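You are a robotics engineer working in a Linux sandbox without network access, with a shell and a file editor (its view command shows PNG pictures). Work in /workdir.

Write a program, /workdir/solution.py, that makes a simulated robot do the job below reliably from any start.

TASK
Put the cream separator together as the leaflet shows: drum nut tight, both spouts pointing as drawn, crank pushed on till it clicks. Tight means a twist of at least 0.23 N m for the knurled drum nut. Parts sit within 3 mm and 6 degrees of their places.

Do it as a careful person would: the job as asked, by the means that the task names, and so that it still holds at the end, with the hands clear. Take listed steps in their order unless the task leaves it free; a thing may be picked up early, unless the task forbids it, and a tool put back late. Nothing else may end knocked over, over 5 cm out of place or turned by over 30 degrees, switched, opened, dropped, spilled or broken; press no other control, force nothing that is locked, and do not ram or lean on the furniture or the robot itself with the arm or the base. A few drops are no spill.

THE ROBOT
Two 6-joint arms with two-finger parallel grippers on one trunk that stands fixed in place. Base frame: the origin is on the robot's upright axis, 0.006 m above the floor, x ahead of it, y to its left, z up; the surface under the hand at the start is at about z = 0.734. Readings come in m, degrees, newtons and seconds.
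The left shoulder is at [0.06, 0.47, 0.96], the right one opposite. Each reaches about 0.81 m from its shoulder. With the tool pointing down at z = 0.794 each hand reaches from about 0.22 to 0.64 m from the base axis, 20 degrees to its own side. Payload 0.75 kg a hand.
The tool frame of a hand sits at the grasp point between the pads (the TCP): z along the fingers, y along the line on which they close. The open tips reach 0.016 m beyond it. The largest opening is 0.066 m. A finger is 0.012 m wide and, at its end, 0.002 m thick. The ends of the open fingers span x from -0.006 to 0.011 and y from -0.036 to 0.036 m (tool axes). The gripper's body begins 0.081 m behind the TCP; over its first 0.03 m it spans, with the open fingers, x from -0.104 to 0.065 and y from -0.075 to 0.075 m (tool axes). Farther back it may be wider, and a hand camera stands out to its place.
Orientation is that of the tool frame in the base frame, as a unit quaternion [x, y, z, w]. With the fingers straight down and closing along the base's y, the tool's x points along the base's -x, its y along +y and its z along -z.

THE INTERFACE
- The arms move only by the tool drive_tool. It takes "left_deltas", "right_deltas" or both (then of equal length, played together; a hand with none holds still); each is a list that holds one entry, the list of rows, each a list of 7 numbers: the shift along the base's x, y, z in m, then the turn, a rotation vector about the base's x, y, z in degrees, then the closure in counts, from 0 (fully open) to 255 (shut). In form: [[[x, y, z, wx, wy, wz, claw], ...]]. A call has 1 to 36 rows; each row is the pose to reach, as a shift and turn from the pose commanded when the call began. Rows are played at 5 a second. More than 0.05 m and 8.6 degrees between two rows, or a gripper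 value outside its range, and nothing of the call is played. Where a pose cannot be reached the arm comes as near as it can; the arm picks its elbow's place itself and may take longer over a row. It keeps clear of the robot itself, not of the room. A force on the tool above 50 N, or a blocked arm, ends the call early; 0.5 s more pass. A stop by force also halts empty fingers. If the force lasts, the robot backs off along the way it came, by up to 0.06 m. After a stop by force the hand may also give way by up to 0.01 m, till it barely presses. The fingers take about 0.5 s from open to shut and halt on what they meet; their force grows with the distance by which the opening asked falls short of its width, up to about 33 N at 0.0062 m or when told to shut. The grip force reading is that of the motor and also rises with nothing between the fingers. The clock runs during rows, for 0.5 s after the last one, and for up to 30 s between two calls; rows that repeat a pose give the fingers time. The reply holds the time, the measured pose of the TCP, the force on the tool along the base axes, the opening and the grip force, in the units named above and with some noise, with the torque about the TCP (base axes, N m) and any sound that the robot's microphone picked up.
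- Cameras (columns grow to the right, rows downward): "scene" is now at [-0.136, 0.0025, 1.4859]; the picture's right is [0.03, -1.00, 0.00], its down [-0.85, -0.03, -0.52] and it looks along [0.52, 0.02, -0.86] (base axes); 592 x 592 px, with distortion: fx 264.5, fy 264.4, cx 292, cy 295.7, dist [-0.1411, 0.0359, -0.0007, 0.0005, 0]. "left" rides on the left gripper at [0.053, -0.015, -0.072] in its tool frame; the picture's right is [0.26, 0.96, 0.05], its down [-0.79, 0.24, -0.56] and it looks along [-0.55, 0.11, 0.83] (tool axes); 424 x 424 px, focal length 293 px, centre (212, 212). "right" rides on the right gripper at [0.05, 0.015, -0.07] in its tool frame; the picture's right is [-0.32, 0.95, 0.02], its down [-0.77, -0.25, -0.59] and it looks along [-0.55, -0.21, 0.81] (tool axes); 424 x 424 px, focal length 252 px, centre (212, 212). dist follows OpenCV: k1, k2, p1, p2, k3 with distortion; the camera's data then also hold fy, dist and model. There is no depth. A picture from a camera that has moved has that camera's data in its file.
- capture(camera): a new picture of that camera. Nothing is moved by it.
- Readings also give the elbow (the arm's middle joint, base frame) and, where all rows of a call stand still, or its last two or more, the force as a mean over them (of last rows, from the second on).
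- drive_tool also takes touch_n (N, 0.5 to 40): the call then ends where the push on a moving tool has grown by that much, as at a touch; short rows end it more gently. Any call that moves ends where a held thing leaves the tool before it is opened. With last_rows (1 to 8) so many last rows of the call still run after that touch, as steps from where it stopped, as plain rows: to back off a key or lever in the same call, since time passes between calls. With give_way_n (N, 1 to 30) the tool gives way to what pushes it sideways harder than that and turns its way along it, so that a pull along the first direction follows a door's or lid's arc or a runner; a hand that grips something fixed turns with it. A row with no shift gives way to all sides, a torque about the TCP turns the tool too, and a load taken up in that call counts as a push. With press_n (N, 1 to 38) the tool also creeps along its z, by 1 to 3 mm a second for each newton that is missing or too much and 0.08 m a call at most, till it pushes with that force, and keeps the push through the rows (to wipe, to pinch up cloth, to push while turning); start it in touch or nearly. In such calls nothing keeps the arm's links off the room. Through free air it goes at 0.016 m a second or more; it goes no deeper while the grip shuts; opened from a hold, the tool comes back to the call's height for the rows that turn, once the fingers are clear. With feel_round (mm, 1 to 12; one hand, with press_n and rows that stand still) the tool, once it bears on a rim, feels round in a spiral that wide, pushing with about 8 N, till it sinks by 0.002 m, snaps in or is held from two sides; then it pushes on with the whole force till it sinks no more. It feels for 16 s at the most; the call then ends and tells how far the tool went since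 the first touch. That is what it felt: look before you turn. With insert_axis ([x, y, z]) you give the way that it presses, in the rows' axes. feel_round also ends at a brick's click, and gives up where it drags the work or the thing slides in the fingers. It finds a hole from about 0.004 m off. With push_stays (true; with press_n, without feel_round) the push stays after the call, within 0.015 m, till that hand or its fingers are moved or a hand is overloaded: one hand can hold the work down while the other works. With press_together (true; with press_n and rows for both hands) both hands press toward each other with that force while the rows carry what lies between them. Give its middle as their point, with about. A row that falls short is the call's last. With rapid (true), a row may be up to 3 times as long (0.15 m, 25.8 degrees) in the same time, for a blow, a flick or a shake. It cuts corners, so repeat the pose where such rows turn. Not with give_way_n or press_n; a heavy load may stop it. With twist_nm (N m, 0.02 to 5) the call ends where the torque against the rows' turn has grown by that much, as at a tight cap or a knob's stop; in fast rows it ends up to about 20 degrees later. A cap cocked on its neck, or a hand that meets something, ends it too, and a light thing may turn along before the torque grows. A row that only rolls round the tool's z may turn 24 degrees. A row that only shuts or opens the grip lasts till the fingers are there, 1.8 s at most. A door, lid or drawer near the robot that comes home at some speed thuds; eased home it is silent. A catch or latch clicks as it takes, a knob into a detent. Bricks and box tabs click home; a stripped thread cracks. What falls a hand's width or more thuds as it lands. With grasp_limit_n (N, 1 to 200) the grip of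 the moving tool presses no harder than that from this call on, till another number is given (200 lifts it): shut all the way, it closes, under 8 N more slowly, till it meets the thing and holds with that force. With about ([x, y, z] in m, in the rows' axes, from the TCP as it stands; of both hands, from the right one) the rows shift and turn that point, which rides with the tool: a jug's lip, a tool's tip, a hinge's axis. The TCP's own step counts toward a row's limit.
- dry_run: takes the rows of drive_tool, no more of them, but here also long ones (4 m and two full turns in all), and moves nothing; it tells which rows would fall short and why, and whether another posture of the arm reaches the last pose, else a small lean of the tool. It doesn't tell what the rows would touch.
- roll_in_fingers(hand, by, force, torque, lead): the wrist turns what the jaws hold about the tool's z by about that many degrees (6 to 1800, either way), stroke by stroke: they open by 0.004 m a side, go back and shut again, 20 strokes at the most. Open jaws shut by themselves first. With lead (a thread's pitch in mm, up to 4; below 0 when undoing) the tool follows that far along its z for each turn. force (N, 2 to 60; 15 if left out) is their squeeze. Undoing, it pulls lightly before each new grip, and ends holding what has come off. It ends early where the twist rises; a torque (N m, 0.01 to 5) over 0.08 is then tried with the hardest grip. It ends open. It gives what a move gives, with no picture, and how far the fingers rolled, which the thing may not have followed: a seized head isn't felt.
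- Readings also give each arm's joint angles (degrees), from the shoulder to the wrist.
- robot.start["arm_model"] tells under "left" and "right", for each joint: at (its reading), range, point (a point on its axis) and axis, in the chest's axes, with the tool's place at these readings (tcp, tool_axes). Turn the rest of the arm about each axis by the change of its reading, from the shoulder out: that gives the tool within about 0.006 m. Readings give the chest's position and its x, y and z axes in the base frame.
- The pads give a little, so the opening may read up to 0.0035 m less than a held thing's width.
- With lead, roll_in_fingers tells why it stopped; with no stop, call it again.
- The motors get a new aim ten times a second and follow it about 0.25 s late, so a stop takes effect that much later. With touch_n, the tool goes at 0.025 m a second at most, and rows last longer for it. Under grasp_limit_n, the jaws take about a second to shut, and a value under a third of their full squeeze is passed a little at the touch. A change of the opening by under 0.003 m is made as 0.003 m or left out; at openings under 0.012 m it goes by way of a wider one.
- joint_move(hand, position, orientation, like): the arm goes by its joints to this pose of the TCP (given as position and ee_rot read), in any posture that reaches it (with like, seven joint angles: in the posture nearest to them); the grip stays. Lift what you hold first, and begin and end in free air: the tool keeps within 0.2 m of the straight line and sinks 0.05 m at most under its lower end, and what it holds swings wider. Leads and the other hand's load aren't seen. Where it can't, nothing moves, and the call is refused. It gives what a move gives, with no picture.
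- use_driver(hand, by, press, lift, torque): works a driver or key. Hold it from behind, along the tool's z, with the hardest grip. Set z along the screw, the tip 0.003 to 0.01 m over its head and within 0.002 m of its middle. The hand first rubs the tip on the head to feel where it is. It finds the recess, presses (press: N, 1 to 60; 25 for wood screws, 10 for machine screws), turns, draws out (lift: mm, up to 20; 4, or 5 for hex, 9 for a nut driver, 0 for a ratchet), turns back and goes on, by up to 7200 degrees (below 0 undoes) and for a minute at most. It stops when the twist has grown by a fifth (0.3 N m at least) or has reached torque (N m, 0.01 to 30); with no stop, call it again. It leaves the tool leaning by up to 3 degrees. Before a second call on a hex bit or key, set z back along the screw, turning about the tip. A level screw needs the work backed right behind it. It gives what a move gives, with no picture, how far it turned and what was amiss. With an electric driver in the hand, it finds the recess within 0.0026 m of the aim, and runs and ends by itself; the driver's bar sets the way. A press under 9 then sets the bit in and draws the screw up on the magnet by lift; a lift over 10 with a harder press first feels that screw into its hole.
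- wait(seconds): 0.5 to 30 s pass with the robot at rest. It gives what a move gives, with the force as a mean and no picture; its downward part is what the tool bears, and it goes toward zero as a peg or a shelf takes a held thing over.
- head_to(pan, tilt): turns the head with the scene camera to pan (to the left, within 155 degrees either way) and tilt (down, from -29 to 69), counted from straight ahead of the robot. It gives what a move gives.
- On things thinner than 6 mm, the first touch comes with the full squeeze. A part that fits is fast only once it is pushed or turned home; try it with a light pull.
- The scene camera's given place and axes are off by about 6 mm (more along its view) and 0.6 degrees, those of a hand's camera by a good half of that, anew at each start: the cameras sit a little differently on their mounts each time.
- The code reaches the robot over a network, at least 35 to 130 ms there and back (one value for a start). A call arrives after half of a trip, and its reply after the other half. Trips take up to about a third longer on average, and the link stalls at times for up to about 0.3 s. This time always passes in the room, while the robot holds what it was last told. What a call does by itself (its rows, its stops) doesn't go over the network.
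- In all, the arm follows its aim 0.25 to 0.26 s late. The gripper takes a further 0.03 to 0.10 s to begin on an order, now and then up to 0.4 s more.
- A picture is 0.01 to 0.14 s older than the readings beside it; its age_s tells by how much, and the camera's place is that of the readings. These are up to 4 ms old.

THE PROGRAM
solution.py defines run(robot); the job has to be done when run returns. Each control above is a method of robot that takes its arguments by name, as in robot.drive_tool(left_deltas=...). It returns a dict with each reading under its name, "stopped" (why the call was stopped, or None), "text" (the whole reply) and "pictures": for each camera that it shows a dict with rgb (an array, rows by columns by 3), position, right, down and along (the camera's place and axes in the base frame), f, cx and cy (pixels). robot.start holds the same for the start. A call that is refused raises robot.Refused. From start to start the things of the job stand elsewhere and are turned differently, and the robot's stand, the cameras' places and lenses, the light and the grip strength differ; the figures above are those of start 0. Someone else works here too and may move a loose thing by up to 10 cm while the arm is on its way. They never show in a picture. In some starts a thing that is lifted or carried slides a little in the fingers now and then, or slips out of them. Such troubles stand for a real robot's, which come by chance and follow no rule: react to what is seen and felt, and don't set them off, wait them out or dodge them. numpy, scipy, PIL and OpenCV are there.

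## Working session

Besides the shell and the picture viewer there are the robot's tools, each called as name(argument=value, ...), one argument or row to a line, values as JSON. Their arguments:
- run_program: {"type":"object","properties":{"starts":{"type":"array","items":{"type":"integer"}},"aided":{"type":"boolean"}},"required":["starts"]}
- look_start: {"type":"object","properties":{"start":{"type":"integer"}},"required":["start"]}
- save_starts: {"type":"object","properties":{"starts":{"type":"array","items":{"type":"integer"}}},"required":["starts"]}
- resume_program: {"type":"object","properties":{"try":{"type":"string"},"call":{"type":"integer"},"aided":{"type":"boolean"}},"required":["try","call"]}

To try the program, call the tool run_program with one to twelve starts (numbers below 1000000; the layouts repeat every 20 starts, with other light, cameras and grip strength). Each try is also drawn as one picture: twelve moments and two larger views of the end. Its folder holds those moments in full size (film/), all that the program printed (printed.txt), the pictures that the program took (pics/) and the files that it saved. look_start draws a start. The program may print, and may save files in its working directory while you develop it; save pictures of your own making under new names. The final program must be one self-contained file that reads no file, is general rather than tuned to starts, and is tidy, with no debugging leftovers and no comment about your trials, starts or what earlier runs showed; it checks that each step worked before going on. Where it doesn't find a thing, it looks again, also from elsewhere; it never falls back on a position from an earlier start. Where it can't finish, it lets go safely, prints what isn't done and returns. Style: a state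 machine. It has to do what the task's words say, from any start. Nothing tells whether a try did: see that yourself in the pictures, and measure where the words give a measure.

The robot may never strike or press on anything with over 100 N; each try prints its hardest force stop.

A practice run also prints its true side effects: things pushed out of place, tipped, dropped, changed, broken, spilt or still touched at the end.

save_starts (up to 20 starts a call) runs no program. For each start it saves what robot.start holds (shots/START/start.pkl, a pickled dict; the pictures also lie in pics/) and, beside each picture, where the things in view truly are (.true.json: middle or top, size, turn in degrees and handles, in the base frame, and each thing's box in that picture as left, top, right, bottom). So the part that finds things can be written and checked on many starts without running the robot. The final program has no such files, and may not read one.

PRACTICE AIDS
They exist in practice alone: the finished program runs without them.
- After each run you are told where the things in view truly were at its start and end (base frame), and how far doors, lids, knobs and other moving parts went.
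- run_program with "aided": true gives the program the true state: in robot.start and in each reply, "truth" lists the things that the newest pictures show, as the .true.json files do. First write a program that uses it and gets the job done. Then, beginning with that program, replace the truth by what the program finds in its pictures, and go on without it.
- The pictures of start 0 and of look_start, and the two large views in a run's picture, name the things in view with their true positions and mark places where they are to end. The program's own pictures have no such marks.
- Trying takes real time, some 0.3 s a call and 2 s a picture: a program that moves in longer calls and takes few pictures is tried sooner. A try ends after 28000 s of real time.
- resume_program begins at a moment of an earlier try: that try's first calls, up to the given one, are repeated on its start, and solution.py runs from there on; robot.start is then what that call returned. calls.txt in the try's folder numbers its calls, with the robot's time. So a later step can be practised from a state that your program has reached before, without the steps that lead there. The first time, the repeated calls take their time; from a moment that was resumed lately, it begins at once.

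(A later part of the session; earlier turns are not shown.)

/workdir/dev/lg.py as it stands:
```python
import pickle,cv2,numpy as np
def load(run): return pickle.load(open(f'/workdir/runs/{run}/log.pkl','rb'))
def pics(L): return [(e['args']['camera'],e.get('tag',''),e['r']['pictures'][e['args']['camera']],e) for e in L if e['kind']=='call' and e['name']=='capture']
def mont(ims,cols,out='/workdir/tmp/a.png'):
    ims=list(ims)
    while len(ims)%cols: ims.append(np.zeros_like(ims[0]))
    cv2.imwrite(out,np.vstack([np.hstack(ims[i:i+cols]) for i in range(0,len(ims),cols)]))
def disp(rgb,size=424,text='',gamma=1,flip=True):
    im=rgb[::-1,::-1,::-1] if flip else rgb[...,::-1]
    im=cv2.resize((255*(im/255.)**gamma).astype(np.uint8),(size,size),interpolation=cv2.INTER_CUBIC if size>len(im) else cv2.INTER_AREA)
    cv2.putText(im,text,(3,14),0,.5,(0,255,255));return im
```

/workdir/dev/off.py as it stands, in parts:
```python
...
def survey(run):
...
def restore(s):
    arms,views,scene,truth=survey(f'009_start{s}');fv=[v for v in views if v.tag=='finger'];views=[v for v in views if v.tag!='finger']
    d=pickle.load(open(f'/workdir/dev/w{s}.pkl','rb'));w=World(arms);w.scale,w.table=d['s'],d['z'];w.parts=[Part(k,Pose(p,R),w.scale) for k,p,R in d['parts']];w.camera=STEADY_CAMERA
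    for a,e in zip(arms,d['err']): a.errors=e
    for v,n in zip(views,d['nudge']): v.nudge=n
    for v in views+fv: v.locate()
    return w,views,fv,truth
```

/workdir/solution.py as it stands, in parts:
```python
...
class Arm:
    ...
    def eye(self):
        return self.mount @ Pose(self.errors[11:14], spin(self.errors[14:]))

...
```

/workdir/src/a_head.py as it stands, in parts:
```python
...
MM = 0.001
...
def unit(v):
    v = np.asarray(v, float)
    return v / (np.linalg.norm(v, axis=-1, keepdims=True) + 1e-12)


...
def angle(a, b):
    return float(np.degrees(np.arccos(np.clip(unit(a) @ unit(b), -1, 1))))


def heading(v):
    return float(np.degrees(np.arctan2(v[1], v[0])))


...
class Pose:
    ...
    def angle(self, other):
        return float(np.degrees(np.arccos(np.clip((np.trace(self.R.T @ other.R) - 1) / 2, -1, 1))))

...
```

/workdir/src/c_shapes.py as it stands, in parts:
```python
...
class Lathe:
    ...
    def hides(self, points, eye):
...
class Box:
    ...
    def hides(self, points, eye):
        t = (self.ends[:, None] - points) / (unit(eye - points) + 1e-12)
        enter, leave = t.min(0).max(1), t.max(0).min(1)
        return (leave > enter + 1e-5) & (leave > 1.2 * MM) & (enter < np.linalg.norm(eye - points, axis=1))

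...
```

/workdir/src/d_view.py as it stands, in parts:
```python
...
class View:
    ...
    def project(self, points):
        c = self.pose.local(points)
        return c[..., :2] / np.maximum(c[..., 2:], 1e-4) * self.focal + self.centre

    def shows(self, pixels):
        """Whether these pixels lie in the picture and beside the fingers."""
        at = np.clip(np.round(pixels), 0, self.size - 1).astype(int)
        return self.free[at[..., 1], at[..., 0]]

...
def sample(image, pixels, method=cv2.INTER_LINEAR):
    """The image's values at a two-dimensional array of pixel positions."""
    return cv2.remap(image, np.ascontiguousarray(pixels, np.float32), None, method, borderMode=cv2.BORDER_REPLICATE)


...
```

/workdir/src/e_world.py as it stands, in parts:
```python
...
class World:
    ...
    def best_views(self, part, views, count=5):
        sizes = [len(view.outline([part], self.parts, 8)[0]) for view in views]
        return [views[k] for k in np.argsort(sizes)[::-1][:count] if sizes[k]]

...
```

View /workdir/tmp/a.png

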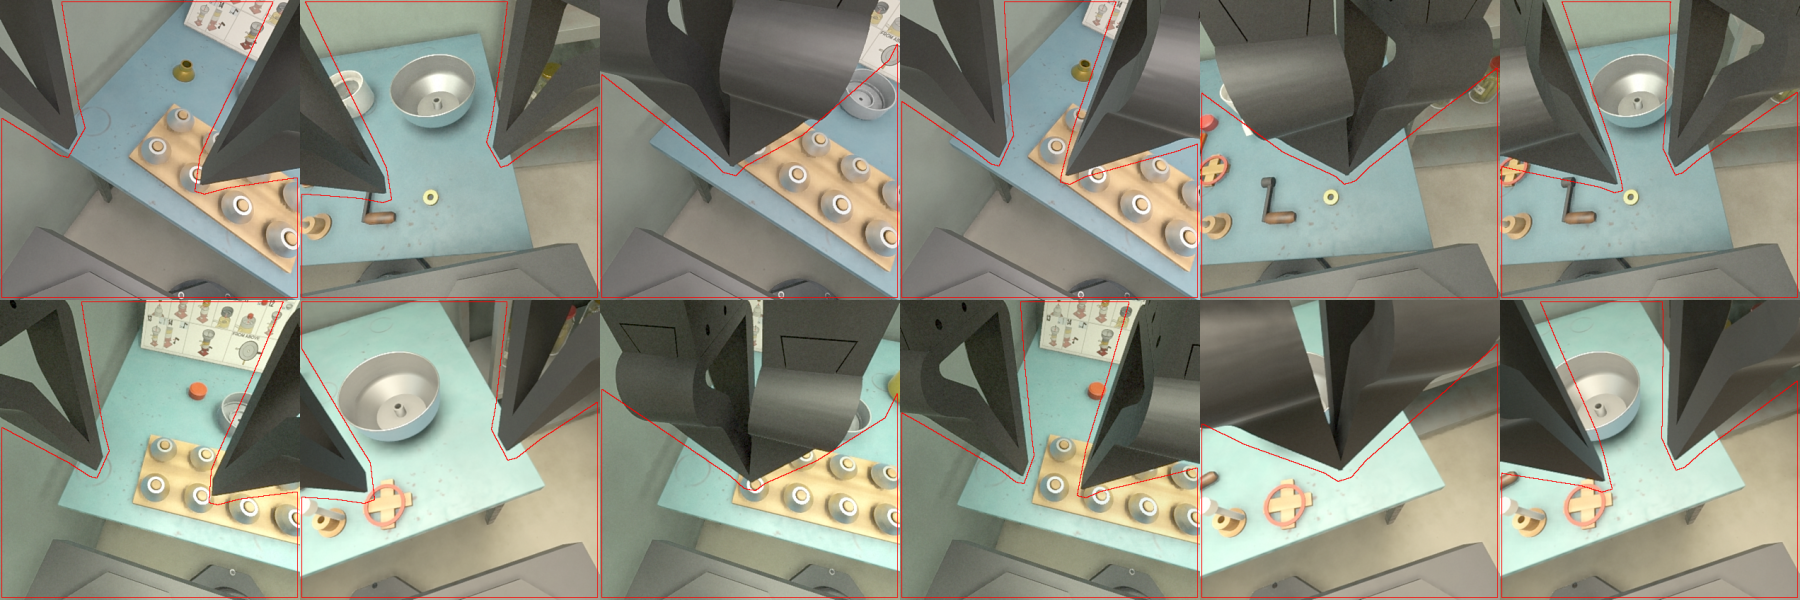

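```bash
cd /workdir/dev; python - <<'E'
from off import *
def tri(obs):
    A=np.zeros((3,3));b=np.zeros(3)
    for o,d in obs: M=np.eye(3)-np.outer(d,d);A+=M;b+=M@o
    return np.linalg.solve(A,b)
obs=[]
for s,k,px,sg in((0,0,(220,120),-1),(3,0,(245,139),-1),(0,2,(52,112),1)):
    w,views,fv,truth=restore(s);v=fv[k];u=423-np.array(px)*424/300;E=v.arm.eye();d=unit(E.R@np.r_[(u-v.centre)/v.focal,1]);m=np.array([1,sg,1])
    obs.append((E.p*m,d*m));print(E.p*1e3,[(E.p+d*(x*MM-E.p[0])/d[0])*1e3 for x in(29,25,21)])
print(tri(obs)*1e3)
# colours
from collections import defaultdict
C=defaultdict(list)
for s in range(10):
    w,views,fv,truth=restore(s)
    for p in w.parts:
        so=p.solids[0];mid=np.vstack([so.corner+so.side*f for f in(.3,.7)]);ln=np.tile(np.linalg.norm(so.side,axis=1),2);mid=mid[ln>3.5*MM];a=np.arange(12)*np.pi/6
        P=p.pose(so.frame(np.array([(r*np.cos(t),r*np.sin(t),z) for r,z in mid for t in a]))*p.scale);cols=[]
        for v in w.best_views(p,views):
            k=v.shows(v.project(P))
            for o in w.parts: k&=~o.hides(P,v.pose.p)
            if k.any(): cols.append(sample(v.tones,v.project(P[k])[None])[0])
        t=np.log(np.vstack(cols))*2;C[p.kind].append(np.median(np.c_[t[:,0]-t[:,1],t[:,2]-t[:,1],t[:,1]],axis=0))
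for k,c in C.items(): c=np.array(c);print('%12s'%k,np.median(c,0),c.min(0),c.max(0))
print(np.array(C['top disc']).T)
w,views,fv,truth=restore(0)
mont([disp(views[i].rgb,636) for i in (17,19,20)],3)
E
```

```text
[ 54.74 -17.03 -72.1 ] [array([ 29.  , -23.49, -46.66]), array([ 25.  , -24.49, -42.71]), array([ 21.  , -25.5 , -38.76])]
[ 54.41 -13.44 -79.17] [array([ 29.  , -24.14, -52.02]), array([ 25.  , -25.82, -47.75]), array([ 21.  , -27.51, -43.48])]
[ 52.81  16.54 -72.67] [array([ 29.  ,  23.38, -53.99]), array([ 25.  ,  24.53, -50.85]), array([ 21.  ,  25.68, -47.72])]
[ 41.54  19.74 -62.77]
        body [ 0.17 -0.11 -0.88] [ 0.03 -0.21 -0.97] [ 0.26 -0.01 -0.7 ]
        tank [ 0.01 -0.08 -0.65] [-0.11 -0.15 -0.95] [ 0.17  0.04 -0.49]
  milk spout [ 0.02 -0.05 -0.26] [-0.05 -0.15 -0.42] [ 0.08 -0.01 -0.07]
 cream spout [ 0.22 -0.86 -0.43] [ 0.04 -1.19 -0.61] [ 0.33 -0.63 -0.22]
     chamber [-0.01 -0.02 -0.7 ] [-0.11 -0.15 -1.02] [ 0.09  0.05 -0.54]
        ring [ 0.7  -0.27 -0.86] [ 0.43 -0.54 -1.15] [ 0.87 -0.05 -0.59]
       float [ 0.78 -0.18 -0.94] [ 0.43 -0.6  -1.18] [ 1.   -0.04 -0.53]
        disc [ 0.05 -0.12 -0.53] [-0.06 -0.28 -0.96] [ 0.2   0.02 -0.24]
       cover [-0.   -0.01 -0.72] [-0.17 -0.11 -0.84] [ 0.06  0.05 -0.54]
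     carrier [-0.42  0.26 -0.76] [-0.49  0.12 -0.93] [-0.27  0.32 -0.59]
    top disc [ 0.05 -0.62 -1.07] [-0.06 -0.79 -1.46] [ 0.21 -0.01 -0.22]
       stand [ 0.21 -0.37 -0.55] [ 0.07 -0.49 -0.7 ] [ 0.29 -0.26 -0.38]
         nut [ 0.07 -0.52 -0.67] [-0.15 -0.72 -1.03] [ 0.18  0.06 -0.08]
       crank [-0.05 -0.   -1.54] [-0.13 -0.15 -1.88] [ 0.03  0.08 -1.23]
[[ 0.07 -0.06  0.03  0.    0.21  0.09  0.03  0.02  0.11  0.07]
 [-0.71 -0.46 -0.01 -0.79 -0.77 -0.79 -0.63 -0.54 -0.61 -0.11]
 [-1.13 -1.26 -0.22 -0.6  -0.91 -1.13 -1.08 -1.05 -1.46 -0.42]]
```

View /workdir/tmp/a.png

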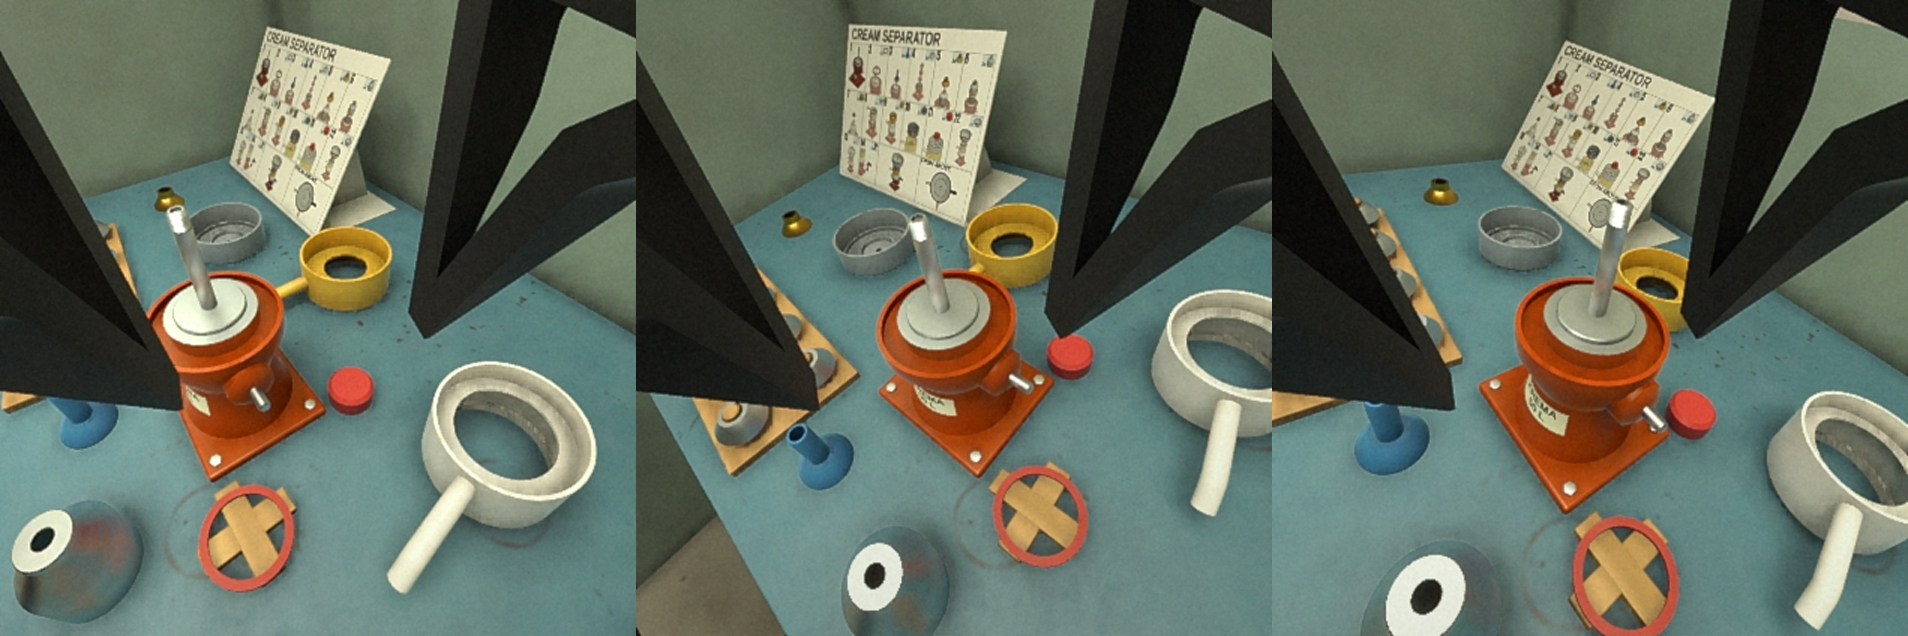

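```bash
cd /workdir/dev; python - <<'E'
from off import *
w,views,fv,truth=restore(0)
def tri(obs):
    A=np.zeros((3,3));b=np.zeros(3)
    for i,x,y,S in obs:
        v=views[i];u=423.5-(np.array([x,y])+.5)*424/S;d=unit(v.pose.R@np.r_[(u-v.centre)/v.focal,1]);M=np.eye(3)-np.outer(d,d);A+=M;b+=M@v.pose.p
    return np.linalg.solve(A,b)
TL=tri([(17,267,26,636),(19,213,24,636),(20,293,41,636)]);TR=tri([(17,390,58,636),(19,371,30,636),(20,442,96,636),(9,78,52,300)])
BL=tri([(17,230,161,636),(19,203,177,636),(20,230,170,636),(1,131,93,300)]);BR=tri([(17,319,236,636),(19,332,225,636),(2,172,121,300)])
np.set_printoptions(precision=4);print(TL,TR,BL,BR,w.table,w.scale);print(np.linalg.norm(BL-BR),np.linalg.norm(TR-BR),angle(TR-BR,Z),heading(BL-BR)-90)
ims=[]
for s in range(20):
    p=pickle.load(open(f'/workdir/shots/{s}/start.pkl','rb'))['pictures']['scene'] if s>9 else survey(f'009_start{s}')[2]
    x,y=np.meshgrid(np.arange(1.35,.1,-.005),np.arange(1.3,-.8,-.005),indexing='ij')
    W=np.dstack([x,y,x*0+.74]).reshape(-1,3);R=np.array([p['right'],p['down'],p['along']])
    uv=cv2.projectPoints((W-p['position'])@R.T,np.zeros(3),np.zeros(3),np.array([[p['f'],0,p['cx']],[0,p.get('fy',p['f']),p['cy']],[0,0,1]]),np.array(p.get('dist',[0]*5),float))[0].reshape(*x.shape,2).astype(np.float32)
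    ims.append(sample(p['rgb'],uv)[...,::-1].copy())
mont(ims,4)
E
```

```text
[0.9647 0.6088 0.9789] [0.9103 0.2172 0.9815] [0.8128 0.6101 0.7367] [0.7771 0.2306 0.7395] 0.7345761608298945 1.0547414101547807
0.3811719271472417 0.27660334940508985 28.960855683042166 -5.382412669248637
```

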